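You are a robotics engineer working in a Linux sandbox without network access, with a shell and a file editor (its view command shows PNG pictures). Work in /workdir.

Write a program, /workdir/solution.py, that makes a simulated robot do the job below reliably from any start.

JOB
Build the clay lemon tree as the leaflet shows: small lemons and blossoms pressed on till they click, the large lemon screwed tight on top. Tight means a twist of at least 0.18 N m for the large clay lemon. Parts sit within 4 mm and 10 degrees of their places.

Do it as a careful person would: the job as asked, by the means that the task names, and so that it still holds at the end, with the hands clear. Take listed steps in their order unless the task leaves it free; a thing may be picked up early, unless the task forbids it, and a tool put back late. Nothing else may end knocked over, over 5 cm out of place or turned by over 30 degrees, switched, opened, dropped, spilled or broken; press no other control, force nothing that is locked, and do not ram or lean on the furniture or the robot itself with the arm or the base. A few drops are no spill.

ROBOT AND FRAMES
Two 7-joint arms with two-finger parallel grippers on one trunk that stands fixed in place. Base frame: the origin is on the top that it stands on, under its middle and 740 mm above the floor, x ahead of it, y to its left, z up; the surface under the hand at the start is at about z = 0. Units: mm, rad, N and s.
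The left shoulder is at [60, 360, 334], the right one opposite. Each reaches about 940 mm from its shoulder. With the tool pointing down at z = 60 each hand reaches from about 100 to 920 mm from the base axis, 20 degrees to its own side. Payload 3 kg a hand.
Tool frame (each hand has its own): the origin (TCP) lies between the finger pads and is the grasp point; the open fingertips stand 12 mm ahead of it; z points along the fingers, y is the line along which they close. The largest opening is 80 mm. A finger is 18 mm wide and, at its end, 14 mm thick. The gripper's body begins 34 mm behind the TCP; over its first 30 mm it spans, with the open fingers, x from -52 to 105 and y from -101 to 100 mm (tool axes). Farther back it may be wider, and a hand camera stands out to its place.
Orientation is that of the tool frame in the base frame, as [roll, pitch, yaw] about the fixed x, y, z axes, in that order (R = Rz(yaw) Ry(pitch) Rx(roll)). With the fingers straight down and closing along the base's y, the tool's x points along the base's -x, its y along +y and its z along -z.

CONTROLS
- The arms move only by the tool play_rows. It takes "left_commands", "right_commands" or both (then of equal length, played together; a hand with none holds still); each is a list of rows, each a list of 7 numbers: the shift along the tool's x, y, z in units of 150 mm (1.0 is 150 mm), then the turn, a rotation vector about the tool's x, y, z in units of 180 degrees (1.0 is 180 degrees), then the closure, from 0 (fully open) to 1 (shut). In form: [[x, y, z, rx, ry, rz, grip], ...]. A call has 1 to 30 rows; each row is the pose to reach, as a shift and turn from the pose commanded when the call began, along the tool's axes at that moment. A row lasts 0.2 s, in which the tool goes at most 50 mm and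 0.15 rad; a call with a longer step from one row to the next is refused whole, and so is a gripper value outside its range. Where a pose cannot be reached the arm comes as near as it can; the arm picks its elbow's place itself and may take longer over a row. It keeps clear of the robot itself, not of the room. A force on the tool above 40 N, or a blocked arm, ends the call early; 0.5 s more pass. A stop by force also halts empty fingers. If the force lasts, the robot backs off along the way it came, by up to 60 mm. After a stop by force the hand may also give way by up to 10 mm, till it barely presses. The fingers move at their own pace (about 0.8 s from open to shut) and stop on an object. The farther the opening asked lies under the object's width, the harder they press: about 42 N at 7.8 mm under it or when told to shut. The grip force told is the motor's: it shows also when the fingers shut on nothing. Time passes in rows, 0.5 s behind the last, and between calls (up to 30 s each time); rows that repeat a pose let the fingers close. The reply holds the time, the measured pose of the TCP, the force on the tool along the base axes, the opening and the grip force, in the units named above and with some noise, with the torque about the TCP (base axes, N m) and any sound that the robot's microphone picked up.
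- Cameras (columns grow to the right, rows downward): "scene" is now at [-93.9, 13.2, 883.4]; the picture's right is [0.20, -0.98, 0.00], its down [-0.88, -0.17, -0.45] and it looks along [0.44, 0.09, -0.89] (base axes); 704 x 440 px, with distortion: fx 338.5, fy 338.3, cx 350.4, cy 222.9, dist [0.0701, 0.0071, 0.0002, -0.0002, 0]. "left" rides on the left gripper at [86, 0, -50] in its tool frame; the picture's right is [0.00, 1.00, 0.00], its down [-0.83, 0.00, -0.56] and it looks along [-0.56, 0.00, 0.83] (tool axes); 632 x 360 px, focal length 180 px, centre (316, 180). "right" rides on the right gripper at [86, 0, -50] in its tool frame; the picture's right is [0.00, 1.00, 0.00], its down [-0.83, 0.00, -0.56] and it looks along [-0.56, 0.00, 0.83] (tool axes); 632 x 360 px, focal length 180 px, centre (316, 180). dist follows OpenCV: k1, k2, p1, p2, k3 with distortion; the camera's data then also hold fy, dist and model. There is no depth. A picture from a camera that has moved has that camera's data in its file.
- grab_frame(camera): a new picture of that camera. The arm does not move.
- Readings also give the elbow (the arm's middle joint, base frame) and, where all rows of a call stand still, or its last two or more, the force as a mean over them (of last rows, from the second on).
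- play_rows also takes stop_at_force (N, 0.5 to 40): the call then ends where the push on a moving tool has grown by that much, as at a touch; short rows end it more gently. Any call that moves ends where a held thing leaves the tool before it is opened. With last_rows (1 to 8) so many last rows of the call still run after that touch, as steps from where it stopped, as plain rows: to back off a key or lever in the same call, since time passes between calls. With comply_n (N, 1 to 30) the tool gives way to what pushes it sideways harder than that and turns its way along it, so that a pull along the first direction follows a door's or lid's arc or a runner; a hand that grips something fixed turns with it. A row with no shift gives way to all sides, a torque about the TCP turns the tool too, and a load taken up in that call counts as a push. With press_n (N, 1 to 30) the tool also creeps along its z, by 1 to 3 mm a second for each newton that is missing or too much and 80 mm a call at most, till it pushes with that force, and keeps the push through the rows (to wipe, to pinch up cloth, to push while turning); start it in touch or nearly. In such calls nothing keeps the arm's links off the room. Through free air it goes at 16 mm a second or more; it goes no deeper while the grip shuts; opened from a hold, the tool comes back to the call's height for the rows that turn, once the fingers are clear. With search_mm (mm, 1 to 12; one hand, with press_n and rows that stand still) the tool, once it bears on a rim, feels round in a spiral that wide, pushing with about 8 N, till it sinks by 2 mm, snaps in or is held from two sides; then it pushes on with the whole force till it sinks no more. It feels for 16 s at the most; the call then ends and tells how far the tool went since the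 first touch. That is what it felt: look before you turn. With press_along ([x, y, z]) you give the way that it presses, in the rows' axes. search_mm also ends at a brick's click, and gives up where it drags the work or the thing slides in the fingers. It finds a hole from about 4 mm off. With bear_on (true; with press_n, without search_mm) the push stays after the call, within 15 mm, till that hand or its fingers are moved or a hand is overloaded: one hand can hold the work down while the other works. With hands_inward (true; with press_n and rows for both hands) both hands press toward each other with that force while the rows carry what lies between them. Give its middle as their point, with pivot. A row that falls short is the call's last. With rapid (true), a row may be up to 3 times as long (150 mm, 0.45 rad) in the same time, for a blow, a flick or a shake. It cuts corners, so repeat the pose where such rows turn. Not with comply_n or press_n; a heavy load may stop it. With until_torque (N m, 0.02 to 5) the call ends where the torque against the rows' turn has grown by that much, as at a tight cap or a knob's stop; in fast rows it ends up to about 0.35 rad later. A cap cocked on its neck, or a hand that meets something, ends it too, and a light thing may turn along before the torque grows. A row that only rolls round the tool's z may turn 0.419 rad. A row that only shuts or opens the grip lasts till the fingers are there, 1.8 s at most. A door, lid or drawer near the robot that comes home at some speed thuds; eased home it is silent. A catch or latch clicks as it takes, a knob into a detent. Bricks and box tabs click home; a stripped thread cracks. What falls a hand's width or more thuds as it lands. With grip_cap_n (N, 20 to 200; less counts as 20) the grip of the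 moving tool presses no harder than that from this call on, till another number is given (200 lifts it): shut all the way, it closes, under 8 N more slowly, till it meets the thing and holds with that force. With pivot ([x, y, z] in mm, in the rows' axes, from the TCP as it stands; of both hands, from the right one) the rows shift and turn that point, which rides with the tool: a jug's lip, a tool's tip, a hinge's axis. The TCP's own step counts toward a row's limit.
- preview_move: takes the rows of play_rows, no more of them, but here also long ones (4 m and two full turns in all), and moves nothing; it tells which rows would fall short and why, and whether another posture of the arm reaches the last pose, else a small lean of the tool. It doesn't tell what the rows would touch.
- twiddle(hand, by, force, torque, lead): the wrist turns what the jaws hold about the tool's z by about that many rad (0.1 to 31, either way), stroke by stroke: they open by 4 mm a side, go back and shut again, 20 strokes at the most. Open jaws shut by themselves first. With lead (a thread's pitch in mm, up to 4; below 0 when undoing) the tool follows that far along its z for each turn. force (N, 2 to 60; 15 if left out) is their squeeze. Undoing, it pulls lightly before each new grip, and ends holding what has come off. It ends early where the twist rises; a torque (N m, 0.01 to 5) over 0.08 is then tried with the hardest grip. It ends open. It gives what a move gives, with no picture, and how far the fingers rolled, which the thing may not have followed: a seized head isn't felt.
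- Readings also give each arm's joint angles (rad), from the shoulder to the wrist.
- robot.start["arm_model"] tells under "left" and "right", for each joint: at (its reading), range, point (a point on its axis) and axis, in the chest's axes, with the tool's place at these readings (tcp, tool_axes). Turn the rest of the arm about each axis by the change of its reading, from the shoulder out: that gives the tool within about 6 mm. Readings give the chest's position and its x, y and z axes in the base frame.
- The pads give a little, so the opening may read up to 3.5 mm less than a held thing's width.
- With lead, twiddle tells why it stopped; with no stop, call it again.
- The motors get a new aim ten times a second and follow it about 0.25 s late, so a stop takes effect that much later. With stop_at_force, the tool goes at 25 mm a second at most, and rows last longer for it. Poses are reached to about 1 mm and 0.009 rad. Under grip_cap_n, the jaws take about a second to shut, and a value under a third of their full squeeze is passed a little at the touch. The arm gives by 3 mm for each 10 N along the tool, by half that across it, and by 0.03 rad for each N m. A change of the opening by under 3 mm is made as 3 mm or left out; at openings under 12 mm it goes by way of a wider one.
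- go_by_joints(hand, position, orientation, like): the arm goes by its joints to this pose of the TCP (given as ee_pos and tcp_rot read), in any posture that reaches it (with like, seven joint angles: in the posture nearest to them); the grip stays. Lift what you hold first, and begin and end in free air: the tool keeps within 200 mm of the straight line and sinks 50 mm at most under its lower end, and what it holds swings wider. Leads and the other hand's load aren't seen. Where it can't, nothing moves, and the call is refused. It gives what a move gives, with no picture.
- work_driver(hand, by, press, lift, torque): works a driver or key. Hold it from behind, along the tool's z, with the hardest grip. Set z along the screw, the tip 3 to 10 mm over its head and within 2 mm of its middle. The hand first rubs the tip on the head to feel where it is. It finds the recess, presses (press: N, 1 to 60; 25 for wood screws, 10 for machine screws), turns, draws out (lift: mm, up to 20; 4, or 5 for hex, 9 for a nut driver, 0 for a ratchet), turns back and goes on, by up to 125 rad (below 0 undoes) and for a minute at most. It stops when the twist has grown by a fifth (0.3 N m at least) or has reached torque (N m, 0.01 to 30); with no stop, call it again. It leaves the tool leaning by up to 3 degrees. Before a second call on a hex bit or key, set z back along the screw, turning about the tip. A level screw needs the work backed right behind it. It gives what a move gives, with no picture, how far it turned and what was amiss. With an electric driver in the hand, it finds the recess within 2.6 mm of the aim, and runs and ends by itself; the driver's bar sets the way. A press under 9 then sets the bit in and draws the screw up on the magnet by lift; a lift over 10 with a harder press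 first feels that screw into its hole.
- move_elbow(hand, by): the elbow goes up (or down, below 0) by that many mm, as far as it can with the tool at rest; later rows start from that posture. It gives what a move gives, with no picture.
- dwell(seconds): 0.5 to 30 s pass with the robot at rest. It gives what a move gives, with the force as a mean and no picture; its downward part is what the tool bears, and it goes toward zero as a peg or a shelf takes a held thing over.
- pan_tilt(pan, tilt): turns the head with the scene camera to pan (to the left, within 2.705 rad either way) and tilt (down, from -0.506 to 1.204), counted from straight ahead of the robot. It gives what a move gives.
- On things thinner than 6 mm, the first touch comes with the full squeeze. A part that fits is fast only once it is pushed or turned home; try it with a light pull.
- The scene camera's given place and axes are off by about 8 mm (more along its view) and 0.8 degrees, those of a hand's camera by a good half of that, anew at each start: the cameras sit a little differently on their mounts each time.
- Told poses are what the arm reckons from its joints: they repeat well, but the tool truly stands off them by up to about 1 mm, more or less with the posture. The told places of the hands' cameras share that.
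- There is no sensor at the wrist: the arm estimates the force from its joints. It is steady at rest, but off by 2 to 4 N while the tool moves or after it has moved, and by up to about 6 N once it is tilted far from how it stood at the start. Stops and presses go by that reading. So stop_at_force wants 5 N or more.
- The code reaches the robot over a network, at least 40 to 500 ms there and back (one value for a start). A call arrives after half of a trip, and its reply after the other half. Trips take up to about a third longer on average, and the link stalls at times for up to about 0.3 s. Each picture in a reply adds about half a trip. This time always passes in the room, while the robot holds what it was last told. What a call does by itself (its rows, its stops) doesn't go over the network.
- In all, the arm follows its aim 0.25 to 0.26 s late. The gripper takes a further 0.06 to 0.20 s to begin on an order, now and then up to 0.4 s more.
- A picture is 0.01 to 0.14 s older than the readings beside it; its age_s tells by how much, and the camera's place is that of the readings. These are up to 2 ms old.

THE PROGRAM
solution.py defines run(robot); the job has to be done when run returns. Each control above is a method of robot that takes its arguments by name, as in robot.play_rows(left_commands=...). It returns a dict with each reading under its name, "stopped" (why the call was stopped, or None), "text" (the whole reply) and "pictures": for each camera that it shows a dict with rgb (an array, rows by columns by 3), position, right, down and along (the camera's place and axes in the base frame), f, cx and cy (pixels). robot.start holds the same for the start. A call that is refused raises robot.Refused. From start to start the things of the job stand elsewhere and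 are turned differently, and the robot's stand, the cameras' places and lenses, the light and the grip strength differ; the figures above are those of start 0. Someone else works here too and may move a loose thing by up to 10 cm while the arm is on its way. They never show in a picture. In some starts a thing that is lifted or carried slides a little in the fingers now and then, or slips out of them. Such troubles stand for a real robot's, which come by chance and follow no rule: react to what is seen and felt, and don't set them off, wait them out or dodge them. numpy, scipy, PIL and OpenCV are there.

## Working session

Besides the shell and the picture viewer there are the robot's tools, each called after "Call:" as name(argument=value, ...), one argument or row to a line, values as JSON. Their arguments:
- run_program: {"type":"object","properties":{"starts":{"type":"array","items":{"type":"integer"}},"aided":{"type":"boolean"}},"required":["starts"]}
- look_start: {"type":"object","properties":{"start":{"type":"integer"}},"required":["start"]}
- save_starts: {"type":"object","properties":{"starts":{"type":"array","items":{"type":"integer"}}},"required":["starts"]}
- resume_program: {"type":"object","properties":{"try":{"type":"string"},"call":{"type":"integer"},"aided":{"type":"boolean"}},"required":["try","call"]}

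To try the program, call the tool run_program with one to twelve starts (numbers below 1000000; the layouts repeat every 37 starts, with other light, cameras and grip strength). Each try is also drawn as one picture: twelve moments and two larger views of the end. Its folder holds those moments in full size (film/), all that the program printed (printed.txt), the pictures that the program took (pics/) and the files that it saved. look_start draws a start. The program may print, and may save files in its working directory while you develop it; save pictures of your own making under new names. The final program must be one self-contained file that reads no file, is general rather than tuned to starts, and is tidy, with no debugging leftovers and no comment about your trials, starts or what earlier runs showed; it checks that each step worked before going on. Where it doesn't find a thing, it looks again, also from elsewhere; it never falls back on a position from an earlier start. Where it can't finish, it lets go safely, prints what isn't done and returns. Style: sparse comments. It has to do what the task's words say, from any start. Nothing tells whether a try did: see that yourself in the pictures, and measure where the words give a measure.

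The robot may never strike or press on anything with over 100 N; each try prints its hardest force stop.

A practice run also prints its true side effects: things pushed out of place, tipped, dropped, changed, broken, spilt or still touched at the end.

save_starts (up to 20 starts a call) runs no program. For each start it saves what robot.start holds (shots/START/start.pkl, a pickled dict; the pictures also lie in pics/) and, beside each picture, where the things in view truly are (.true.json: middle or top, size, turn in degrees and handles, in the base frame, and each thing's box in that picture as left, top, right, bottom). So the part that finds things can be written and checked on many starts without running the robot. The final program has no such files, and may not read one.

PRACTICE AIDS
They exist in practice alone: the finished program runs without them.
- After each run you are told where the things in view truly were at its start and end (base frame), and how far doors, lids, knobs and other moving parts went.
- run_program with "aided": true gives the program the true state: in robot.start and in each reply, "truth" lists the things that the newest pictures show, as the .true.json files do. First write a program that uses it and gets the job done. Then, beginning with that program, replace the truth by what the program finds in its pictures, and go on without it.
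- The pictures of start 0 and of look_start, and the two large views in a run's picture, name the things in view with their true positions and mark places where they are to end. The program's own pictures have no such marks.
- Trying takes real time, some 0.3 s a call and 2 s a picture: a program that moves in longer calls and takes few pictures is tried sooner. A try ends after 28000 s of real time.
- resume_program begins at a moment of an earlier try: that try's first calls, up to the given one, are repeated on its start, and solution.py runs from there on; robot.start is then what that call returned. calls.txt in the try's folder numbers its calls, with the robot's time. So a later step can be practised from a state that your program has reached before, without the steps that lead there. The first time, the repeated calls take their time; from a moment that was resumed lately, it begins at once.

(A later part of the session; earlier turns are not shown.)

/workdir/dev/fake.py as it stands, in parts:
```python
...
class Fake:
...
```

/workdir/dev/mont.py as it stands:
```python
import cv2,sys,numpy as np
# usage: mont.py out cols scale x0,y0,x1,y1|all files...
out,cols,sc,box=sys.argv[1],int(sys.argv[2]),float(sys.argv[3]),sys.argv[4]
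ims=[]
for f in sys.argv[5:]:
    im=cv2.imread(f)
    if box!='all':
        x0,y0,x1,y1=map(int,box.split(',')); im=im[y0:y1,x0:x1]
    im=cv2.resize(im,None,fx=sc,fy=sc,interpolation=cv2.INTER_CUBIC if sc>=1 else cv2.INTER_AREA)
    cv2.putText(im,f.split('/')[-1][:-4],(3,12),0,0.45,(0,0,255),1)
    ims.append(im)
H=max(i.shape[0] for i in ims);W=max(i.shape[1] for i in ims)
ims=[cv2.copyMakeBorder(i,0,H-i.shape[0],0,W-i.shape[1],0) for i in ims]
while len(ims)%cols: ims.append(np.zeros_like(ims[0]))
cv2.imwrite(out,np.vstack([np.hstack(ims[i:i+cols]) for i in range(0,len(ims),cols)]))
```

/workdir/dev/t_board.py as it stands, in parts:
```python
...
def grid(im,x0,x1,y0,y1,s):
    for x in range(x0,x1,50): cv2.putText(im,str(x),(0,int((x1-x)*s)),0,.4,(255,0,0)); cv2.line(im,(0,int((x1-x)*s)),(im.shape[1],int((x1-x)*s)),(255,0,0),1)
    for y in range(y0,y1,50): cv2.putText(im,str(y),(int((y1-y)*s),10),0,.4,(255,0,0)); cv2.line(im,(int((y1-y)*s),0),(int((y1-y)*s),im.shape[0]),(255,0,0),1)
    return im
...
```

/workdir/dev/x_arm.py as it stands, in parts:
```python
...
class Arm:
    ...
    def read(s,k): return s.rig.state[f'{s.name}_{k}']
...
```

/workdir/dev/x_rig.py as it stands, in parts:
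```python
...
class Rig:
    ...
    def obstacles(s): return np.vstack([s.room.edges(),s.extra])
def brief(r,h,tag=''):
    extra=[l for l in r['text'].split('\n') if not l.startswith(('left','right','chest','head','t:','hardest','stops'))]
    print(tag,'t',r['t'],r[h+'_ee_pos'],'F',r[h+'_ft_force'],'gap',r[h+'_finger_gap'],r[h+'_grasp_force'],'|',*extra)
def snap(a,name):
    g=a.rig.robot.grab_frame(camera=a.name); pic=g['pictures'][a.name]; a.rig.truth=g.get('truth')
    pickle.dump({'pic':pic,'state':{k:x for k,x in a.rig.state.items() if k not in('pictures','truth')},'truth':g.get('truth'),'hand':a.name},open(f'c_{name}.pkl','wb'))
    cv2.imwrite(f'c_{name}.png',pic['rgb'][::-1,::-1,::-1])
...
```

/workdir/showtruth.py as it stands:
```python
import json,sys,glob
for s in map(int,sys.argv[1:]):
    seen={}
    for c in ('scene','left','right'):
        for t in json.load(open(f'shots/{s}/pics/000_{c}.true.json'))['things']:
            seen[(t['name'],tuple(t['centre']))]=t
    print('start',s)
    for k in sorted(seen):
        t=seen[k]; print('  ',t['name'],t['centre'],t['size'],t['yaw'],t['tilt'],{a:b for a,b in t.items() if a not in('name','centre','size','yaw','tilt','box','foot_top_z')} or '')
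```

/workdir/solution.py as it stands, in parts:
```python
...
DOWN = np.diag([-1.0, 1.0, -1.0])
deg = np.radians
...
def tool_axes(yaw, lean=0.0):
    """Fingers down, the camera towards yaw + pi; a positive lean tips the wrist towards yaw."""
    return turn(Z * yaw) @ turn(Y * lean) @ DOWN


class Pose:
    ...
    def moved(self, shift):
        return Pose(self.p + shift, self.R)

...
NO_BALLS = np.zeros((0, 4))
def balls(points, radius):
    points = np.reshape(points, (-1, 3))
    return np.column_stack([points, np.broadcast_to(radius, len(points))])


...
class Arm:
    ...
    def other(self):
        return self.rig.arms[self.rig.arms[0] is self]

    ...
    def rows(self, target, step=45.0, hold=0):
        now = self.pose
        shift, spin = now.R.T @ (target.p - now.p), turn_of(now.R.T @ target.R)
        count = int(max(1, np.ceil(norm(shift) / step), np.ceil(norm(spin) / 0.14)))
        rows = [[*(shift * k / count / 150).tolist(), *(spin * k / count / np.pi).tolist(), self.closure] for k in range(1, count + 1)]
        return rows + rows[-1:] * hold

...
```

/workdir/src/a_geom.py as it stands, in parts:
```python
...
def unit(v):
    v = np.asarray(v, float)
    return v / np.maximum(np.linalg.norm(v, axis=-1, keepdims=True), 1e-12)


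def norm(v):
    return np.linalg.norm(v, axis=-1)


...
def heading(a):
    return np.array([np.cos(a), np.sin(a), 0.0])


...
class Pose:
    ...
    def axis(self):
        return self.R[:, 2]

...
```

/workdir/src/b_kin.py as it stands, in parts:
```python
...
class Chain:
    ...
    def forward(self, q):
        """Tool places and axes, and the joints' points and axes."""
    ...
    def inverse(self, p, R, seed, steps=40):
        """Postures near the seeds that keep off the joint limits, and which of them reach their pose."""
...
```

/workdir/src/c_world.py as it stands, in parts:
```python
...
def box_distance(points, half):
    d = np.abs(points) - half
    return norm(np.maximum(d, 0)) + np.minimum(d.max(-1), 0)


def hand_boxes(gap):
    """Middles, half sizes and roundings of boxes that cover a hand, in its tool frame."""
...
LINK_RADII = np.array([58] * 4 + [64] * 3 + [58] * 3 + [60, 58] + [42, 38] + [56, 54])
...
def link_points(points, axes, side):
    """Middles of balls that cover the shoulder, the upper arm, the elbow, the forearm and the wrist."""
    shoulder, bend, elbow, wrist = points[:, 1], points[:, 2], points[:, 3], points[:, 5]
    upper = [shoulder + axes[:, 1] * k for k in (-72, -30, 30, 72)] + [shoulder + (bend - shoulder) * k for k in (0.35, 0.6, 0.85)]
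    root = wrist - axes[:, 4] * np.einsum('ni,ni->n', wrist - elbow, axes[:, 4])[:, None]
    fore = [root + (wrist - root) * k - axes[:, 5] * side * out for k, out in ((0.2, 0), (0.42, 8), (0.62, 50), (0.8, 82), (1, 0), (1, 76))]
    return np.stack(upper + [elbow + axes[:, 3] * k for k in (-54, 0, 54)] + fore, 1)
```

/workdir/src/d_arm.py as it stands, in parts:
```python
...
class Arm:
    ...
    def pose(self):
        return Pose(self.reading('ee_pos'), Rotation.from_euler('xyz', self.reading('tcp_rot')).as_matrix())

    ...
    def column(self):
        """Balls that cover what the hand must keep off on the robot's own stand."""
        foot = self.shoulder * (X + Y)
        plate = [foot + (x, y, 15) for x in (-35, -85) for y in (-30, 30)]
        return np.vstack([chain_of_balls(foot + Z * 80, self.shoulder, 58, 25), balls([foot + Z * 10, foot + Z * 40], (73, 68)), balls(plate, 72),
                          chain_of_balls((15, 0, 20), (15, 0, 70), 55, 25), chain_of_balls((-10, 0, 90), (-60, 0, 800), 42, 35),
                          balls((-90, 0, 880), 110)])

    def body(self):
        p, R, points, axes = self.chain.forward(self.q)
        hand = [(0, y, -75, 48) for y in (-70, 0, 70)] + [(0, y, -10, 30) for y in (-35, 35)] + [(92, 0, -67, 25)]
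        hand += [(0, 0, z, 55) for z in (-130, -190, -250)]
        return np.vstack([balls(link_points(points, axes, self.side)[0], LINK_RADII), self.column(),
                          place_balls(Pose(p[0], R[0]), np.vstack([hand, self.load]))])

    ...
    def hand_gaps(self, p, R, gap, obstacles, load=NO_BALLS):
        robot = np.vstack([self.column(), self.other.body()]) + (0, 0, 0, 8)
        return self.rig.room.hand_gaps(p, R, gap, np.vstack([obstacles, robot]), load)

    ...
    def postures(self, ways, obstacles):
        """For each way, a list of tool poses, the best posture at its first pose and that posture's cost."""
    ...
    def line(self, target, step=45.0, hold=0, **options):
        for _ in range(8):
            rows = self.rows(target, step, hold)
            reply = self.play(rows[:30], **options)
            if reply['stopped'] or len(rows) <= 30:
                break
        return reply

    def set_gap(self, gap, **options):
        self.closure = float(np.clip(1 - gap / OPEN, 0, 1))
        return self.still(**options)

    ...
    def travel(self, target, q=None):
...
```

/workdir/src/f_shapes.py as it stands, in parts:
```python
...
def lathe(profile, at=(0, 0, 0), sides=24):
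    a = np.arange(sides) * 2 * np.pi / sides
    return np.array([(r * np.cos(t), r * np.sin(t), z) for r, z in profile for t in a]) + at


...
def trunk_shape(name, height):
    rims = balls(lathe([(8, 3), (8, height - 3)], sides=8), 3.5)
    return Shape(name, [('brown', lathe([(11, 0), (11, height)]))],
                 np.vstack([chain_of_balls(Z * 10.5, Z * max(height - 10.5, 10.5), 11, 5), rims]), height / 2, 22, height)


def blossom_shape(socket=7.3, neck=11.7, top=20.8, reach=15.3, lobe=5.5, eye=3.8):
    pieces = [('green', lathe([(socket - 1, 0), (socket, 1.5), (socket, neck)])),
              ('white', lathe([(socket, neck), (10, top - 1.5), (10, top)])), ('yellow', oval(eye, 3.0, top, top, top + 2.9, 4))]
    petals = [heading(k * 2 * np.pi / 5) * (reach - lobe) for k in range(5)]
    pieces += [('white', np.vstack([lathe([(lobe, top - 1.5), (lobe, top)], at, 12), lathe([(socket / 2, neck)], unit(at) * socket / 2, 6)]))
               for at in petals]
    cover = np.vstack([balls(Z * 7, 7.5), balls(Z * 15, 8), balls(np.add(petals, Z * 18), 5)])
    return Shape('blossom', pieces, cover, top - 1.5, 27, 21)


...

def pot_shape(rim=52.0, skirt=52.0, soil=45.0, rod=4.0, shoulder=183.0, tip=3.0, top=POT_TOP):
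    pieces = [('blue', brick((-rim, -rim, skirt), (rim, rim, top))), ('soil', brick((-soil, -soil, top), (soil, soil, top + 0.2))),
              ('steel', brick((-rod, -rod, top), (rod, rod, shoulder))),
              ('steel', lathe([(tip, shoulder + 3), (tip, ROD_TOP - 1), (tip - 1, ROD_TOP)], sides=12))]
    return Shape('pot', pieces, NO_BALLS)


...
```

View /workdir/pics/m1.png

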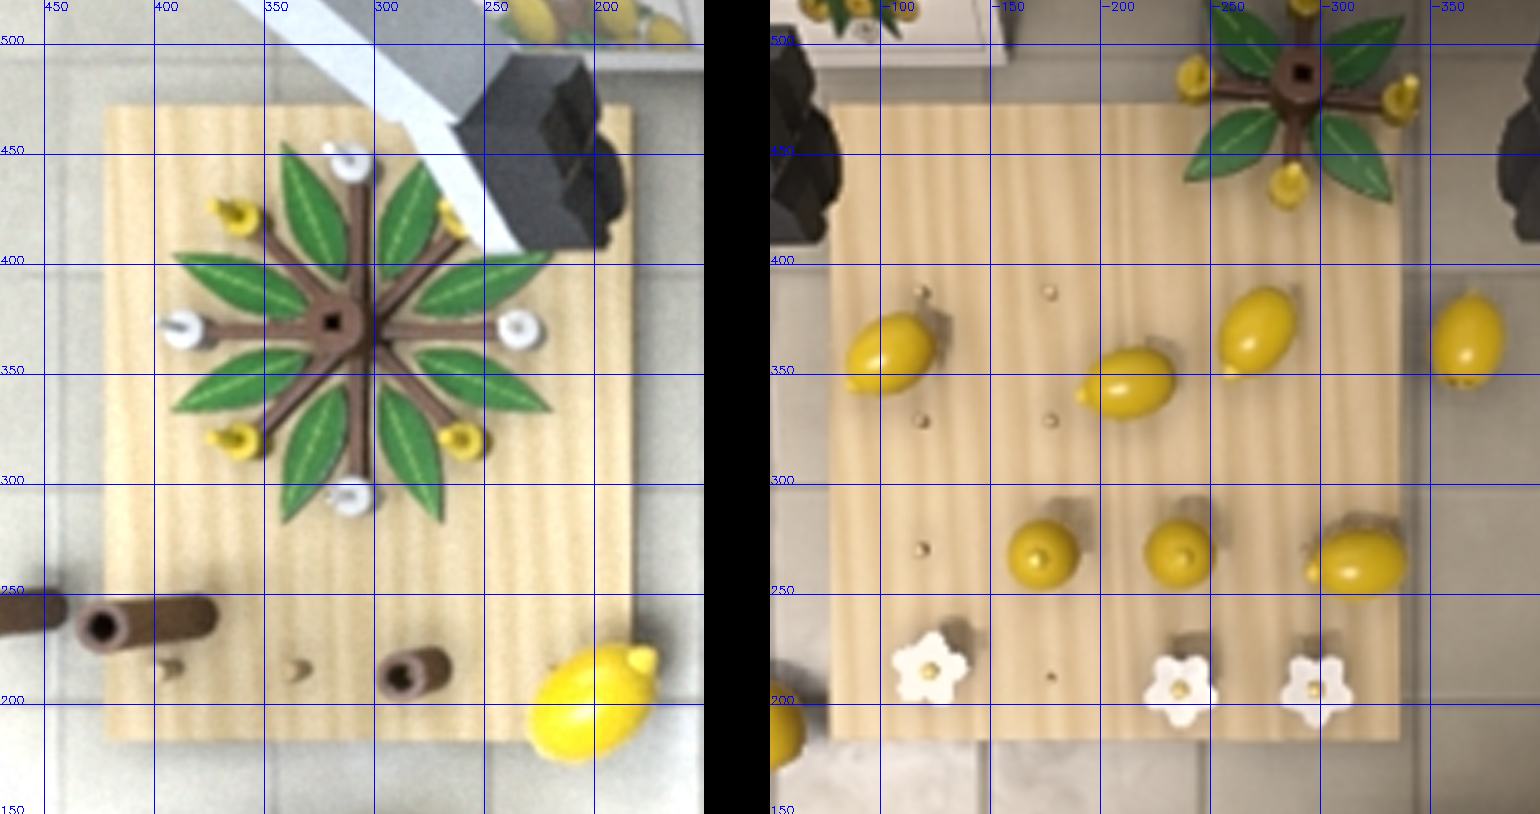

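```bash
cd /workdir
python3 - <<'EOF'
s=open('src/f_shapes.py').read()
s=s.replace("rim=52.0, skirt=52.0, soil=45.0, rod=4.0, shoulder=183.0, tip=3.0","rim=53.7, skirt=51.5, soil=45.9, rod=3.9, shoulder=183.5, tip=2.7")
s=s.replace("socket=7.3, neck=11.7, top=20.8, reach=15.3, lobe=5.5, eye=3.8","socket=7.4, neck=11.9, top=20.9, reach=15.2, lobe=5.3, eye=3.9")
s=s.replace("lathe([(11, 0), (11, height)]))]","lathe([(10.7, 0), (10.7, height)]))]")
open('src/f_shapes.py','w').write(s)
s=open('src/d_arm.py').read()
s=s.replace("+ (0, 0, 0, 8)","+ (0, 0, 0, 4)")
open('src/d_arm.py','w').write(s)
EOF
cat > dev/e3.py <<'EOF'
ROD=np.array([284.4,52.1,0]); PY=deg(-3.7)
def T(p,yaw,lean=0): return Pose(p,tool_axes(deg(yaw),deg(lean)))
def best(a,ts,gap,up=50):
    q,c=a.postures([[t.moved(Z*up),t] for t in ts],a.rig.obstacles())
    c=c+np.where(a.hand_gaps(np.array([t.p for t in ts]),np.array([t.R for t in ts]),gap,a.rig.obstacles())<1,99,0); i=c.argmin()
    assert c[i]<50,c
    return ts[i],q[i]
def pick(a,ts,tag,gap=50,cap=25,up=60):
    t,q=best(a,ts,gap)
    a.set_gap(gap); a.travel(t.moved(Z*50),q); r=a.line(t,step=10,stop_at_force=8); brief(r,a.name,tag+' down')
    r=a.set_gap(0,grip_cap_n=cap); brief(r,a.name,tag+' shut'); r=a.line(t.moved(Z*up),step=15); brief(r,a.name,tag+' up'); snap(a,tag+'_held')
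    a.load=balls(t.R.T@(Z*-15),15)
    return t
def park(a): a.travel(Pose([330,a.side*360,650],DOWN))
def drop_on(a,ts,low,tag,gap=40,up=65):
    t,q=best(a,ts,22,0); a.travel(t,q); snap(a,tag+'_over')
    r=a.line(Pose((*t.p[:2],low),t.R),step=5,stop_at_force=6); brief(r,a.name,tag+' on'); snap(a,tag+'_on')
    r=a.set_gap(gap); a.load=NO_BALLS; brief(r,a.name,tag+' open'); r=a.line(t); brief(r,a.name,tag+' away'); snap(a,tag+'_done')
EOF
cat > dev/e3r.py <<'EOF'
def run(robot):
    g=Rig(robot); L,R=g.left,g.right
    for a in (L,R): a.line(Pose([400,a.side*max(200,abs(a.pose.p[1])),420],DOWN))
    park(L)
    pick(R,[T((240.3,380.5,38),y,-15) for y in (120,150,180)],"t1",gap=40)
    drop_on(R,[T(ROD+Z*245,y,-15) for y in (120,150,180)],176,'t1')
    park(R)
    pick(L,[T((368,303.1,9+16+4),0)],'b1',up=200)
    drop_on(L,[Pose(ROD+Z*235,tool_axes(PY))],171,'b1')
    park(L)
    pick(R,[T((242.4,459.5,29),y,-28) for y in (90,105,120,135,150)],"t2",gap=40)
    drop_on(R,[T(ROD+Z*245,y,-28) for y in (120,150,180)],176,'t2')
EOF
cat src/[a-d]_*.py dev/x_rig.py dev/e3.py dev/e3r.py > solution.py; python3 dev/fake.py 0 | cut -c1-80 | tail -22
```

```text
t1 down t 0.0 [240.3, 380.5, 38.0] F [0.0, 0.0, 0.0] gap 40.0 0.0 | 
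t1 shut t 0.0 [240.3, 380.5, 38.0] F [0.0, 0.0, 0.0] gap 22 0.0 | 
t1 up t 0.0 [240.3, 380.5, 98.0] F [0.0, 0.0, 0.0] gap 22 0.0 | 
t1 on t 0.0 [284.4, 52.1, 176.0] F [0.0, 0.0, 0.0] gap 22 0.0 | 
t1 open t 0.0 [284.4, 52.1, 176.0] F [0.0, 0.0, 0.0] gap 40.0 0.0 | 
t1 away t 0.0 [284.4, 52.1, 245.0] F [0.0, 0.0, 0.0] gap 40.0 0.0 | 
b1 down t 0.0 [368.0, 303.1, 29.0] F [0.0, 0.0, 0.0] gap 50.0 0.2 | 
b1 shut t 0.0 [368.0, 303.1, 29.0] F [0.0, 0.0, 0.0] gap 22 0.2 | 
b1 up t 0.0 [368.0, 303.1, 229.0] F [0.0, 0.0, 0.0] gap 22 0.2 | 
b1 on t 0.0 [284.4, 52.1, 171.0] F [0.0, 0.0, 0.0] gap 22 0.2 | 
b1 open t 0.0 [284.4, 52.1, 171.0] F [0.0, 0.0, 0.0] gap 40.0 0.2 | 
b1 away t 0.0 [284.4, 52.1, 235.0] F [0.0, 0.0, 0.0] gap 40.0 0.2 | 
t2 down t 0.0 [242.4, 459.5, 29.0] F [0.0, 0.0, 0.0] gap 40.0 0.0 | 
t2 shut t 0.0 [242.4, 459.5, 29.0] F [0.0, 0.0, 0.0] gap 22 0.0 | 
t2 up t 0.0 [242.4, 459.5, 89.0] F [0.0, 0.0, 0.0] gap 22 0.0 | 
t2 on t 0.0 [284.4, 52.1, 176.0] F [0.0, 0.0, 0.0] gap 22 0.0 | 
t2 open t 0.0 [284.4, 52.1, 176.0] F [0.0, 0.0, 0.0] gap 40.0 0.0 | 
t2 away t 0.0 [284.4, 52.1, 245.0] F [0.0, 0.0, 0.0] gap 40.0 0.0 | 
```

Call:
run_program(
  starts=[0],
  aided=true,
)

```text
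start 0: the program ran to its end; ended at 78 s after 51 calls; force stops 0; side effects: none; picture: runs/015_start0/film.png
truly, at the start (base frame, mm): majolica pot middle [284.0, 52.0, 100.0], turned -4.0 degrees; long trunk piece middle [240.0, 380.0, 27.0], turned -177.0 degrees; long trunk piece middle [242.0, 459.0, 18.0], turned 31.0 degrees; short trunk piece middle [216.0, 274.0, 18.0], turned -90.0 degrees; large leafy branch middle [368.0, 303.0, 19.0], turned -90.0 degrees; small leafy branch middle [476.0, -289.0, 19.0], turned 84.0 degrees; small clay lemon middle [354.0, -109.0, 25.0], turned -120.0 degrees; small clay lemon middle [363.0, -268.0, 25.0], turned -103.0 degrees; small clay lemon middle [270.0, -236.0, 31.0], turned -90.0 degrees; small clay lemon middle [265.0, -311.0, 25.0], turned -11.0 degrees; white clay blossom middle [437.0, -50.0, 10.0], turned -34.0 degrees; white clay blossom middle [220.0, -129.0, 20.0], turned 83.0 degrees; white clay blossom middle [212.0, -236.0, 20.0], turned -90.0 degrees; white clay blossom middle [212.0, -294.0, 20.0], turned -90.0 degrees; small clay lemon middle [194.0, -51.0, 15.0], turned 115.0 degrees; small clay lemon middle [343.0, -212.0, 25.0], turned -145.0 degrees
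truly, at the end (base frame, mm): majolica pot middle [284.0, 52.0, 100.0], turned -4.0 degrees; long trunk piece middle [284.0, 52.0, 78.0], turned -146.0 degrees; long trunk piece middle [242.0, 459.0, 18.0], turned 31.0 degrees; short trunk piece middle [216.0, 274.0, 18.0], turned -90.0 degrees; large leafy branch middle [284.0, 51.0, 106.0], turned -94.0 degrees; small leafy branch middle [476.0, -289.0, 19.0], turned 84.0 degrees; small clay lemon middle [354.0, -109.0, 25.0], turned -120.0 degrees; small clay lemon middle [363.0, -268.0, 25.0], turned -103.0 degrees; small clay lemon middle [270.0, -236.0, 31.0], turned -90.0 degrees; small clay lemon middle [265.0, -311.0, 25.0], turned -11.0 degrees; white clay blossom middle [437.0, -50.0, 10.0], turned -34.0 degrees; white clay blossom middle [220.0, -129.0, 20.0], turned 83.0 degrees; white clay blossom middle [212.0, -236.0, 20.0], turned -90.0 degrees; white clay blossom middle [212.0, -294.0, 20.0], turned -90.0 degrees; small clay lemon middle [194.0, -51.0, 15.0], turned 115.0 degrees; small clay lemon middle [343.0, -212.0, 25.0], turned -145.0 degrees
t1 down t 13.6 [239.7, 380.7, 38.0] F [-0.6, 0.0, 1.2] gap 40.0 0.1 |
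t1 shut t 15.2 [240.1, 380.7, 38.0] F [-0.4, -0.2, 0.7] gap 22.0 22.3 |
t1 up t 16.9 [239.5, 380.3, 98.6] F [0.3, -0.2, -0.7] gap 22.0 22.6 |
t1 on t 27.2 [284.2, 52.2, 176.1] F [-0.3, -0.2, 1.4] gap 22.0 22.3 |
t1 open t 28.5 [284.1, 52.3, 176.2] F [-0.2, -0.2, 1.6] gap 40.0 0.1 |
t1 away t 29.6 [284.5, 51.9, 244.4] F [1.5, 0.1, -0.3] gap 40.0 0.1 |
b1 down t 41.0 [368.0, 303.3, 28.8] F [0.1, 1.8, 2.0] gap 50.0 0.0 |
b1 shut t 42.8 [367.9, 303.3, 28.7] F [0.3, 2.2, 2.2] gap 24.8 25.0 |
b1 up t 46.3 [367.1, 302.5, 228.5] F [1.3, 1.7, -1.1] gap 24.8 24.7 |
b1 on t 52.5 [284.4, 52.3, 172.4] F [-0.1, -0.1, -0.9] gap 24.8 25.1 | stopped in row 13 (left hand): the force on the tool changed by as much as was asked; the commanded pose now lies on the row's line, as far along as the tool got
b1 open t 53.7 [284.2, 53.1, 172.5] F [0.0, 1.0, 0.9] gap 39.8 0.0 |
b1 away t 54.8 [284.9, 52.1, 234.8] F [0.4, 0.1, 0.4] gap 39.8 0.1 |
t2 down t 64.5 [242.2, 459.5, 77.5] F [-0.3, -2.0, 0.8] gap 40.0 0.1 |
t2 shut t 66.6 [242.2, 459.5, 77.4] F [-0.4, -2.1, 0.7] gap 0.0 25.8 |
t2 up t 67.4 [242.5, 459.3, 89.5] F [1.4, -1.1, 0.3] gap 0.0 25.7 |
t2 on t 75.5 [284.8, 52.6, 214.5] F [-0.3, 0.7, 2.4] gap 0.0 25.6 | stopped in row 8 (right hand): the force on the tool changed by as much as was asked; the commanded pose now lies on the row's line, as far along as the tool got
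t2 open t 77.1 [284.8, 52.6, 214.5] F [-0.8, 0.6, 1.8] gap 40.0 0.1 |
t2 away t 77.9 [283.9, 51.3, 245.3] F [-0.1, 0.6, -0.3] gap 40.0 0.1 |
```

```bash
cd /workdir && python3 - <<'EOF'
s=open('dev/x_rig.py').read()
s=s.replace("l.startswith(('left','right','chest','head','t:','hardest','stops'))","l.startswith(('left_','right_','chest','head','t:','hardest','stops'))")
open('dev/x_rig.py','w').write(s)
EOF
cd runs/015_start0 && python3 ../../dev/mont.py ../../pics/m1.png 3 1 all c_t1_held.png c_t1_over.png c_t1_done.png c_b1_held.png c_b1_on.png c_b1_done.png; python3 -c "
import pickle
print(pickle.load(open('c_t2_held.pkl','rb'))['state']['text'])
print(pickle.load(open('c_t1_done.pkl','rb'))['state'].keys())"; sed -n 38,46p calls.txt
```

```text
t: 67.4
left_ee_pos: [329.7, 359.9, 650.1]
left_tcp_rot: [-3.138, 0.002, -3.138]
left_ft_force: [0.2, 1.4, -0.5]
left_wrist_torque: [-0.2, 0.05, 0.08]
left_finger_gap: 39.8
left_grasp_force: 0.1
left_joint angles: [0.051, -0.695, -0.026, 1.859, -0.014, 1.976, 0.028]
left_elbow: [-78.9, 368.9, 630.1]
right_ee_pos: [242.5, 459.3, 89.5]
right_tcp_rot: [3.14, 0.488, -1.573]
right_ft_force: [1.4, -1.1, 0.3]
right_wrist_torque: [0.08, -0.05, 0.28]
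right_finger_gap: 0.0
right_grasp_force: 25.7
right_joint angles: [0.93, 1.208, 0.632, 1.136, -0.754, 0.518, 0.08]
right_elbow: [212.1, -74.9, 384.0]
right joints allow a turn about the tool's z of: [0.698, 0.0]
chest position: [0.1, 0.0, 334.2]
chest axes: [[1.0, 0.0, 0.0], [0.0, 1.0, 0.0], [0.0, 0.0, 1.0]]
head pan, tilt: [0.197, 1.107]
dict_keys(['stopped', 'text', 't', 'left_ee_pos', 'left_tcp_rot', 'left_ft_force', 'left_wrist_torque', 'left_finger_gap', 'left_grasp_force', 'left_joint angles', 'left_elbow', 'right_ee_pos', 'right_tcp_rot', 'right_ft_force', 'right_wrist_torque', 'right_finger_gap', 'right_grasp_force', 'right_joint angles', 'right_elbow', 'chest position', 'chest axes', 'head pan, tilt', 'arm_model', "left joints allow a turn about the tool's z of", "right joints allow a turn about the tool's z of", 'left_mean force', 'right_mean force'])
38 61.0 s go_by_joints
39 63.7 s go_by_joints
40 64.5 s play_rows
41 66.6 s play_rows
42 67.4 s play_rows
43 67.6 s grab_frame
44 70.4 s go_by_joints
45 73.0 s go_by_joints
46 73.1 s grab_frame
```

View /workdir/pics/m1.png

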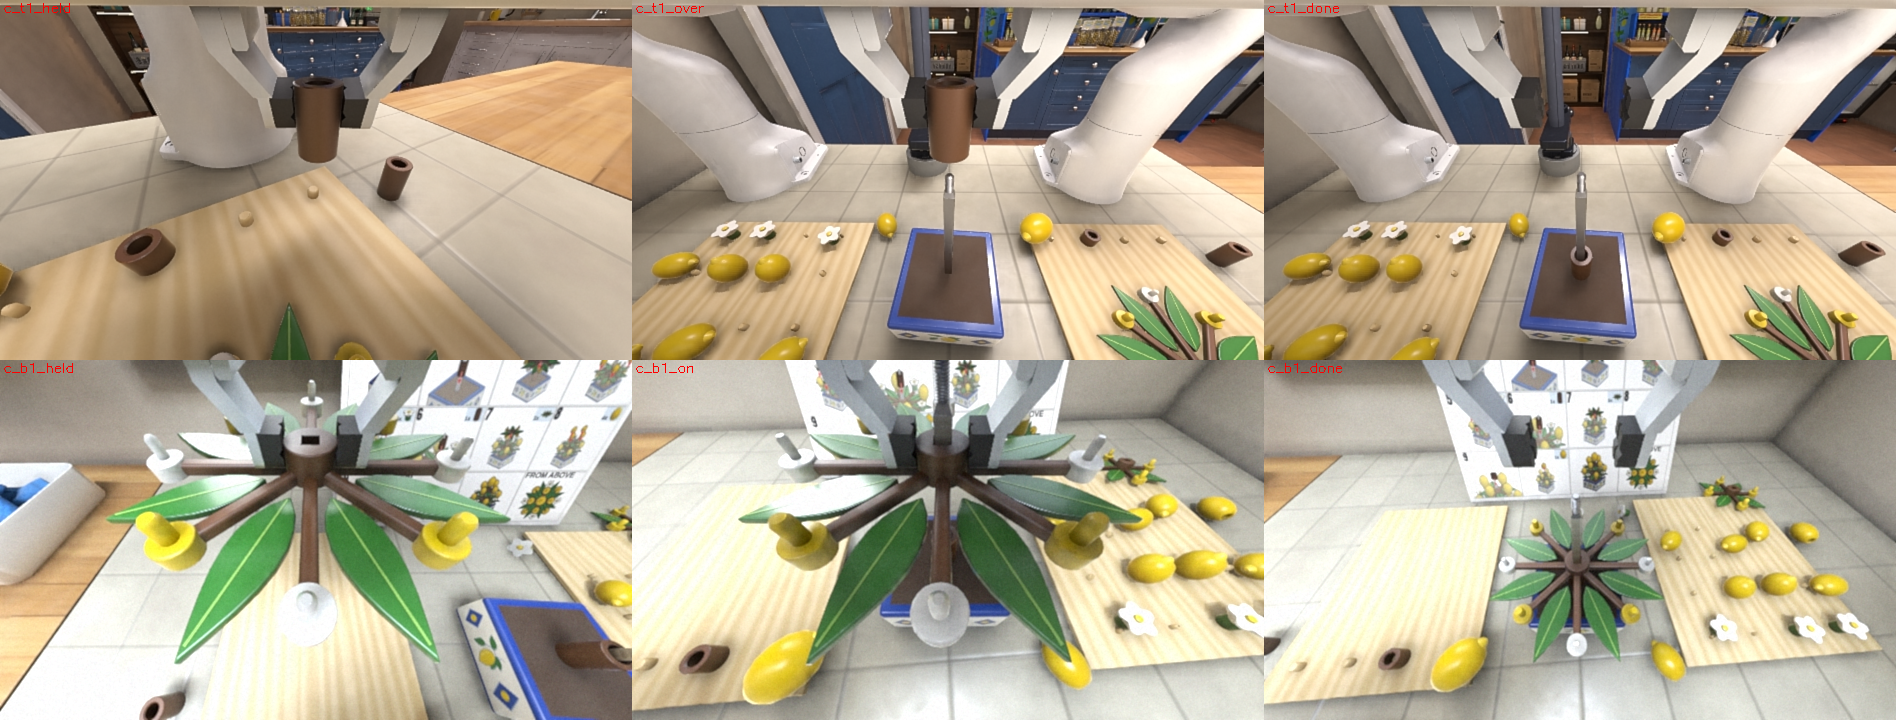

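```bash
cd /workdir && cat > dev/t_self.py <<'EOF'
exec(open('dev/lib.py').read()); exec(open('dev/x_rig.py').read()); exec(open('dev/e3.py').read())
sys.path.insert(0,'dev'); from fake import Fake
g=Rig(Fake(0,globals())); L,R=g.left,g.right
g.state.update(pickle.load(open('runs/015_start0/c_t2_held.pkl','rb'))['state'])
def show(q):
    p,Rr,pts,ax=R.chain.forward(q); lk=link_points(pts,ax,R.side)[0]; print('tool',p.round())
    for nm,B in (('other',L.body()),('own',R.column())):
        d=norm(lk[:,None]-B[:,:3])-LINK_RADII[:,None]-B[:,3]
        for i in range(7,len(lk)):
            if d[i].min()<70: print(nm,i,lk[i].round(),d[i].min().round(),B[d[i].argmin()].round())
    print('hand',R.hand_gaps(p,Rr,40,NO_BALLS),'q',np.round(q,2))
t=R.pose.moved(-Z*12); q,_=R.chain.inverse(t.p[None],t.R[None],[R.q],10); show(q[0])
h=heading(deg(-40)); t=T(np.array([60,360,85])+h*250,0,40); (q,),_=R.postures([[t]],g.obstacles())
for k in range(1,16): u=t.moved(-h*209*k/30); q=R.chain.inverse(u.p[None],u.R[None],[q],10)[0][0]
show(q)
EOF
python3 dev/t_self.py
```

```text
tool [[243. 459.  78.]]
other 13 [170. 215. 258.] 59.0 [ 56. 288. 334.  58.]
other 15 [173. 280. 217.] 27.0 [ 60. 360. 219.  58.]
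hand [24.6200032] q [ 0.94  1.23  0.62  1.12 -0.76  0.51  0.08]
tool [[171. 266.  85.]]
other 9 [105. -83. 510.] 67.0 [-39.   0. 496.  42.]
other 13 [196. 211. 377.] 69.0 [ 56. 288. 334.  58.]
other 15 [216. 257. 318.] 51.0 [ 56. 288. 334.  58.]
own 9 [105. -83. 510.] 67.0 [-39.   0. 496.  42.]
hand [41.61405683] q [1.21 0.75 0.04 1.65 0.71 1.13 0.8 ]
```

```bash
cd /workdir && python3 showtruth.py 25 | grep -E "pot|trunk|large" ; cat > dev/e4r.py <<'EOF'
def run(robot):
    g=Rig(robot); L,R=g.left,g.right; log=[]; rnd=np.random.default_rng(1)
    tr=pickle.load(open('/workdir/dev/truth25.pkl','rb')) if 0 else TR
    g.room.window=np.array([690.,-560]); g.room.pot=Pose(POTP)
    g.extra=balls([(x,y,20) for x in range(260,520,30) for y in range(-440,330,30)],35)
    for a in (L,R): a.line(Pose([400,a.side*max(200,abs(a.pose.p[1])),420],DOWN))
    for a,n in ((R,70),(L,25)):
      park(a.other); done=0
      for _ in range(3000):
        if done>=n: break
        b=rnd.uniform(-25,50); h=heading(deg(b)); t=T(np.array([60,360,rnd.uniform(35,60)])+h*rnd.uniform(190,230),rnd.uniform(-180,180),rnd.uniform(-25,45))
        end=t.moved(-h*130)
        if a.hand_gaps(t.p[None],t.R[None],40,g.obstacles())[0]<8 or g.room.hand_gaps(end.p[None],end.R[None],40,g.obstacles())[0]<8: continue
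        (q,),(c,)=a.postures([[t]],g.obstacles())
        if c>3.5: continue
        if a.gap>45: a.set_gap(40)
        try: a.travel(t,q)
        except Trouble as e: log.append(('refused',a.name,q,a.other.q,str(e))); continue
        done+=1; txt=robot.preview_move(**{a.name+'_commands':a.rows(end,step=10)})['text']
        r=a.line(end,step=10,stop_at_force=10); log.append(('probe',a.name,a.q,a.other.q,txt,r['stopped'],norm(a.pose.p-end.p)))
        a.line(t,step=30)
    pickle.dump(log,open('log.pkl','wb')); print(len(log))
TR=None
EOF
python3 - <<'EOF'
import json
for t in json.load(open('/workdir/shots/25/pics/000_scene.true.json'))['things']:
    if 'pot' in t['name']: open('/workdir/dev/e4r.py','a').write(f"POTP=({t['centre'][0]},{t['centre'][1]},0)\n")
EOF
cat src/[a-d]_*.py dev/x_rig.py dev/e3.py dev/e4r.py > solution.py; time python3 dev/fake.py 25 | tail -2
```

```text
   large leafy branch [418.0, 203.0, 19.0] [174.0, 174.0, 20.0] -90.0 0 
   long trunk piece [302.0, 302.0, 27.0] [22.0, 22.0, 36.0] 120.0 0 
   long trunk piece [321.0, 361.0, 18.0] [22.0, 22.0, 36.0] -154.0 0 
   majolica pot [416.0, -24.0, 100.0] [110.0, 110.0, 200.0] 9.0 0 
   short trunk piece [266.0, 174.0, 18.0] [22.0, 22.0, 18.0] -90.0 0 
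FAKE: short left [149. 368.  59.]
86
real	0m27.847s
user	0m27.978s
sys	0m0.056s
```

```bash
cd /workdir && sed -i 's/for y in range(-440,330,30)\],35)/for y in range(-440,330,30)]+[(321,361,20)],35)/' dev/e4r.py && cat src/[a-d]_*.py dev/x_rig.py dev/e3.py dev/e4r.py > solution.py
```

```text
(no output)
```

Call:
run_program(
  starts=[25],
  aided=true,
)

```text
start 25: the program ran to its end; ended at 838 s after 544 calls; force stops 0; side effects: none; picture: runs/016_start25/film.png
truly, at the start (base frame, mm): majolica pot middle [416.0, -24.0, 100.0], turned 9.0 degrees; long trunk piece middle [302.0, 302.0, 27.0], turned 120.0 degrees; long trunk piece middle [321.0, 361.0, 18.0], turned -154.0 degrees; short trunk piece middle [266.0, 174.0, 18.0], turned -90.0 degrees; large leafy branch middle [418.0, 203.0, 19.0], turned -90.0 degrees; small leafy branch middle [449.0, -393.0, 19.0], turned 21.0 degrees; small clay lemon middle [314.0, -217.0, 31.0], turned -94.0 degrees; small clay lemon middle [478.0, -240.0, 25.0], turned 130.0 degrees; small clay lemon middle [329.0, -355.0, 25.0], turned -83.0 degrees; small clay lemon middle [299.0, -406.0, 25.0], turned 108.0 degrees; white clay blossom middle [256.0, -214.0, 20.0], turned -94.0 degrees; white clay blossom middle [252.0, -271.0, 20.0], turned -94.0 degrees; white clay blossom middle [249.0, -329.0, 20.0], turned -94.0 degrees; white clay blossom middle [245.0, -387.0, 20.0], turned -94.0 degrees; small clay lemon middle [237.0, -117.0, 16.0], turned -103.0 degrees; small clay lemon middle [368.0, -279.0, 31.0], turned -94.0 degrees
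truly, at the end (base frame, mm): majolica pot middle [416.0, -24.0, 100.0], turned 9.0 degrees; long trunk piece middle [302.0, 302.0, 27.0], turned 120.0 degrees; long trunk piece middle [321.0, 361.0, 18.0], turned -154.0 degrees; short trunk piece middle [266.0, 174.0, 18.0], turned -90.0 degrees; large leafy branch middle [418.0, 203.0, 19.0], turned -90.0 degrees; small leafy branch middle [449.0, -393.0, 19.0], turned 21.0 degrees; small clay lemon middle [314.0, -217.0, 31.0], turned -94.0 degrees; small clay lemon middle [478.0, -240.0, 25.0], turned 130.0 degrees; small clay lemon middle [329.0, -355.0, 25.0], turned -83.0 degrees; small clay lemon middle [299.0, -406.0, 25.0], turned 108.0 degrees; white clay blossom middle [256.0, -214.0, 20.0], turned -94.0 degrees; white clay blossom middle [252.0, -271.0, 20.0], turned -94.0 degrees; white clay blossom middle [249.0, -329.0, 20.0], turned -94.0 degrees; white clay blossom middle [245.0, -387.0, 20.0], turned -94.0 degrees; small clay lemon middle [237.0, -117.0, 16.0], turned -103.0 degrees; small clay lemon middle [368.0, -279.0, 31.0], turned -94.0 degrees
103
```

```bash
cd /workdir && cat > dev/t_self.py <<'EOF'
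exec(open('dev/lib.py').read()); exec(open('dev/x_rig.py').read()); exec(open('dev/e3.py').read())
sys.path.insert(0,'dev'); from fake import Fake
import re
g=Rig(Fake(25,globals())); L,R=g.left,g.right
log=pickle.load(open('runs/016_start25/log.pkl','rb'))
rows=[]
for e in log:
    a=L if e[1]=='left' else R
    g.state[a.name+'_joint angles']=e[2]; g.state[a.other.name+'_joint angles']=e[3]
    why=re.search(r'\(row \d+: ([^;]*);',e[4]); why=why.group(1)[-14:] if why else e[4][-14:]
    if 'joint' in e[4] and 'its end' in e[4]: continue
    p,Rr,pts,ax=a.chain.forward(e[2]); lk=link_points(pts,ax,a.side)[0]
    B=np.vstack([a.other.body(),a.column()]); d=(norm(lk[:,None]-B[:,:3])-LINK_RADII[:,None]-B[:,3]); d[:12,len(a.other.body()):]=999; i,j=np.unravel_index(d.argmin(),d.shape)
    m,hv,ro=hand_boxes(40); loc=(B[:,:3]-p[0])@Rr[0]; dh=box_distance(loc[:,None]-m,hv)-ro-B[:,3:]; k,b=np.unravel_index(dh.argmin(),dh.shape)
    rows.append((why,'%s %s short%3.0f link%2d %4.0f z%3.0f | box%2d %4.0f z%3.0f loc %s'%(e[0][:3],e[1][0],e[6] if len(e)>6 else -1,i,d.min(),B[j,2],b,dh.min(),B[k,2],loc[k].round().astype(int)),min(d.min(),dh.min())))
for w,r,m in sorted(rows,key=lambda r:(r[0],r[2])): print(w,r)
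EOF
python3 dev/t_self.py
```

```text
 nothing moved ref r short -1 link15   60 z196 | box 2   14 z126 loc [ -52 -167 -111]
 nothing moved ref r short -1 link 9   86 z394 | box 2   17 z103 loc [ -47 -172 -112]
 nothing moved ref r short -1 link 9   73 z394 | box 7   18 z149 loc [ -66 -140 -173]
 nothing moved ref r short -1 link 9   81 z428 | box 7   20 z149 loc [ -63 -152 -162]
 nothing moved ref r short -1 link15   24 z196 | box 8   20 z288 loc [ -73 -106 -294]
 nothing moved ref r short -1 link15   66 z149 | box 7   21 z149 loc [ -66 -137 -184]
 nothing moved ref r short -1 link15   66 z149 | box 0   23 z 40 loc [ -34 -191  -29]
 nothing moved ref r short -1 link15   24 z242 | box 0   31 z 40 loc [  7 192   3]
 nothing moved ref r short -1 link15   36 z219 | box 2   26 z149 loc [  67  173 -115]
 nothing moved ref r short -1 link15   51 z149 | box 1   26 z 40 loc [ -46 -192  -43]
 nothing moved ref r short -1 link15   87 z126 | box 1   27 z 40 loc [ -54 -191  -52]
 nothing moved ref r short -1 link15   60 z219 | box 2   28 z149 loc [ -51 -181 -119]
 nothing moved ref r short -1 link15   63 z196 | box 0   28 z 40 loc [ -10 -191   -2]
 nothing moved ref r short -1 link15   29 z334 | box 4   41 z126 loc [169  89 -91]
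 nothing moved ref r short -1 link15   29 z265 | box 4   38 z126 loc [206  25 -46]
 nothing moved ref r short -1 link15   91 z149 | box 0   30 z 40 loc [ -19 -194   -5]
 nothing moved ref r short -1 link15   42 z242 | box 2   31 z149 loc [  38  189 -101]
 nothing moved ref r short -1 link 9   45 z394 | box 2   31 z103 loc [ -46 -187 -109]
 nothing moved ref r short -1 link15   49 z196 | box 8   32 z288 loc [ -49 -133 -281]
 nothing moved ref r short -1 link15   63 z334 | box 1   32 z103 loc [-39 189 -36]
 nothing moved ref r short -1 link15   33 z334 | box 2   36 z149 loc [-10 195 -90]
 nothing moved ref r short -1 link15   67 z172 | box 2   33 z126 loc [ -46 -188 -117]
 nothing moved ref r short -1 link15   63 z196 | box 2   34 z126 loc [ -21 -193  -97]
 nothing moved ref r short -1 link15   55 z219 | box 0   35 z 40 loc [ -17 -197    2]
 nothing moved ref r short -1 link15   85 z196 | box 0   37 z 40 loc [  28 -195    9]
 nothing moved ref r short -1 link15   46 z242 | box 0   37 z 40 loc [ 35 199  -3]
 nothing moved ref r short -1 link15   50 z334 | box 2   37 z126 loc [-80 180 -75]
 nothing moved ref r short -1 link15  109 z334 | box 0   38 z103 loc [  63 -185  -19]
 nothing moved ref r short -1 link15   96 z172 | box 0   41 z 40 loc [ -19 -201    6]
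 nothing moved ref r short -1 link15   96 z334 | box 1   51 z103 loc [  53 -205  -32]
 the other arm pro r short102 link15   25 z219 | box 8  -11 z288 loc [ -67  -74 -281]
 the other arm pro r short 88 link13    1 z334 | box 1   45 z103 loc [ 117 -129  -11]
 the other arm pro r short100 link13    3 z334 | box 4   38 z126 loc [ 144 -100  -40]
 the other arm pro r short 64 link13    4 z334 | box 1   46 z103 loc [ 117 -120   -3]
 the right arm ref r short -1 link15   82 z196 | box 7   18 z172 loc [ -63 -148 -163]
 the right arm ref r short -1 link13   23 z334 | box 0   35 z 40 loc [ -11 -197    1]
 the right arm ref r short -1 link15   34 z219 | box 2   46 z126 loc [ 124  139 -123]
 the right arm ref r short -1 link15   81 z196 | box 0   64 z 40 loc [ -20 -227    1]
e robot's body pro r short 70 link13   -5 z334 | box 4   40 z126 loc [ 142 -105  -63]
e robot's body pro r short 60 link15    4 z334 | box 3   43 z103 loc [-145   58  -39]
e robot's body pro r short 71 link15    4 z265 | box 3   41 z103 loc [-131   75  -26]
e robot's body pro r short124 link15   35 z196 | box 8    9 z288 loc [ -58 -102 -290]
e robot's body pro r short 56 link15   10 z334 | box 3   42 z103 loc [-129   76  -19]
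e robot's body pro l short 54 link 7   12 z496 | box 4   36 z149 loc [157 -81 -14]
e robot's body pro r short 97 link15   12 z242 | box 1   38 z103 loc [-79 181 -45]
e robot's body pro r short 84 link13   12 z334 | box 4   38 z126 loc [ 144 -101  -46]
e robot's body pro r short100 link13   14 z334 | box 0   39 z 80 loc [  71 -172    5]
e robot's body pro r short 89 link15   15 z196 | box 7   21 z172 loc [  89  126 -164]
e robot's body pro r short 37 link13   33 z334 | box 4   15 z172 loc [161 -48 -19]
e robot's body pro r short 84 link15   17 z334 | box 4   36 z149 loc [151 -95 -45]
e robot's body pro r short 81 link13   19 z334 | box 0   39 z103 loc [  98 -143    3]
e robot's body pro r short120 link15   19 z265 | box 4   39 z126 loc [188 -68 -49]
e robot's body pro r short 67 link15   20 z334 | box 1   41 z103 loc [-123  102  -30]
e robot's body pro r short 63 link15   21 z334 | box 4   36 z149 loc [141 -97 -34]
e robot's body pro r short 69 link15   21 z265 | box 3   43 z103 loc [-145   37  -12]
e robot's body pro r short111 link15   22 z242 | box 0   43 z 40 loc [-12 204   6]
e robot's body pro r short 75 link15   22 z334 | box 4   37 z149 loc [151 -97 -44]
e robot's body pro r short 76 link15   22 z334 | box 1   40 z103 loc [-117  119  -20]
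e robot's body pro r short130 link15   53 z196 | box 7   22 z172 loc [  85  130 -169]
e robot's body pro r short103 link15   24 z219 | box 2   22 z149 loc [  98  135 -124]
e robot's body pro r short114 link15   46 z196 | box 7   23 z149 loc [  81  145 -151]
e robot's body pro r short127 link15   24 z265 | box 0   46 z103 loc [ -4 205 -47]
e robot's body pro r short112 link15   25 z265 | box 4   39 z126 loc [190 -65 -46]
e robot's body pro r short111 link13   26 z334 | box 4   38 z149 loc [177 -79 -48]
e robot's body pro r short 85 link15   26 z265 | box 4   38 z126 loc [154 -94 -38]
e robot's body pro r short104 link15   37 z219 | box 2   26 z149 loc [  76  169 -115]
e robot's body pro r short105 link13   26 z334 | box 0   39 z103 loc [  69 -178   -3]
e robot's body pro r short 64 link13   27 z334 | box 4   35 z149 loc [165 -76 -19]
e robot's body pro r short 68 link15   27 z242 | box 1   39 z103 loc [-118  124  -35]
e robot's body pro r short125 link15   57 z172 | box 8   27 z265 loc [ -39 -131 -274]
e robot's body pro r short115 link15   29 z334 | box 4   40 z126 loc [176 -79 -32]
e robot's body pro r short 61 link15   29 z334 | box 4   38 z149 loc [145 -95 -24]
e robot's body pro r short121 link15   31 z242 | box 0   35 z 40 loc [-63 182  11]
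e robot's body pro l short 68 link 7   47 z496 | box 4   32 z172 loc [192  16 -15]
e robot's body pro r short114 link15   60 z196 | box 2   32 z126 loc [ -55 -185 -112]
e robot's body pro r short104 link13   50 z334 | box 4   33 z149 loc [187 -33 -10]
e robot's body pro r short116 link15   42 z219 | box 2   33 z149 loc [ -74 -177 -118]
e robot's body pro r short116 link15   34 z242 | box 2   33 z149 loc [ -66 -183 -106]
e robot's body pro r short119 link15   34 z265 | box 4   40 z126 loc [208 -25 -53]
e robot's body pro l short 77 link 7   57 z496 | box 4   35 z149 loc [180  33   2]
e robot's body pro r short 58 link15   58 z334 | box 4   37 z149 loc [171 -61  -4]
e robot's body pro r short128 link15   67 z172 | box 2   37 z126 loc [ -34 -195 -110]
e robot's body pro r short112 link15   37 z242 | box 1   38 z103 loc [-108  144  -26]
e robot's body pro r short125 link15   62 z172 | box 2   38 z126 loc [ -18 -197  -96]
e robot's body pro r short129 link15   76 z196 | box 0   38 z 40 loc [ -10 -202   -3]
e robot's body pro r short101 link15   43 z242 | box 0   38 z 80 loc [  44 -186    0]
e robot's body pro r short109 link15  109 z149 | box 0   38 z 40 loc [ -25 -203   -5]
e robot's body pro r short124 link15   73 z196 | box 0   39 z 40 loc [ -52 -200  -11]
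e robot's body pro r short116 link15   46 z334 | box 1   39 z103 loc [-80 179 -32]
e robot's body pro r short101 link15   40 z334 | box 1   39 z103 loc [-105  151  -27]
e robot's body pro r short100 link15   41 z334 | box 1   39 z103 loc [-106  145  -18]
e robot's body pro r short117 link15   51 z334 | box 0   40 z103 loc [-57 190 -24]
e robot's body pro r short108 link15   53 z334 | box 1   40 z103 loc [-101  155  -21]
e robot's body pro r short129 link15   84 z196 | box 0   40 z 40 loc [ -13 -201    7]
e robot's body pro r short107 link15   56 z242 | box 1   40 z103 loc [  32 -199  -46]
e robot's body pro r short119 link15   65 z334 | box 1   40 z103 loc [  60 -192  -35]
e robot's body pro r short117 link15   90 z196 | box 0   41 z 40 loc [ -24 -201    8]
e robot's body pro r short118 link15   62 z334 | box 1   41 z103 loc [-46 197 -44]
e robot's body pro r short113 link15  125 z172 | box 0   41 z103 loc [  49 -194  -22]
e robot's body pro r short126 link15   44 z242 | box 1   43 z103 loc [-24 202 -50]
e robot's body pro r short106 link15   43 z334 | box 1   43 z126 loc [-31 202 -65]
e robot's body pro r short114 link15   50 z334 | box 2   45 z149 loc [-27 204 -86]
e robot's body pro r short127 link15   58 z242 | box 0   46 z 40 loc [ 29 206   9]
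```

```bash
cd /workdir && cat >> dev/t_self.py <<'EOF'
print('----')
import matplotlib; matplotlib.use('Agg'); import matplotlib.pyplot as plt
fig,axs=plt.subplots(1,4,figsize=(19,6)); rnd=np.random.default_rng(0)
m,hv,ro=hand_boxes(40); P=[];K=[]
for b in range(len(m)):
    u=rnd.uniform(-1.3,1.3,(3000,3))*(hv[b]+ro[b]); c=np.clip(u,-hv[b],hv[b]); n=u-c; ok=norm(n)>0
    P.append(m[b]+c[ok]+unit(n[ok])*ro[b]); K+=[b]*ok.sum()
P=np.vstack(P);K=np.array(K)
for e in log:
    if e[0]!='probe': continue
    a=L if e[1]=='left' else R
    p,Rr,pts,ax=a.chain.forward(e[2]); W=Pose(p[0],Rr[0])@P-(60,360,0); r=np.hypot(W[:,0],W[:,1]); k=r<125
    col=np.where(K[k]>=9,'r',np.where((K[k]>=4)&(K[k]<=6),'g',np.where(K[k]>=7,'c','b')))
    axs[0].scatter(r[k],W[k,2],s=.3,c=col)
    for i,(z0,z1) in enumerate(((0,70),(70,140),(140,200))):
        kk=(r<140)&(W[:,2]>z0)&(W[:,2]<z1); axs[i+1].scatter(W[kk,0],W[kk,1],s=.3,c=np.where(K[kk]>=9,'r',np.where((K[kk]>=4)&(K[kk]<=6),'g',np.where(K[kk]>=7,'c','b')))); axs[i+1].axis('equal'); axs[i+1].grid(True)
axs[0].grid(True); plt.tight_layout(); plt.savefig('pics/m1.png',dpi=80)
EOF
python3 dev/t_self.py | sed -n '/----/,$p'
```

```text
----Traceback (most recent call last):
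  File "/workdir/dev/t_self.py", line 18, in <module>
    import matplotlib; matplotlib.use('Agg'); import matplotlib.pyplot as plt
    ^^^^^^^^^^^^^^^^^
ModuleNotFoundError: No module named 'matplotlib'
```

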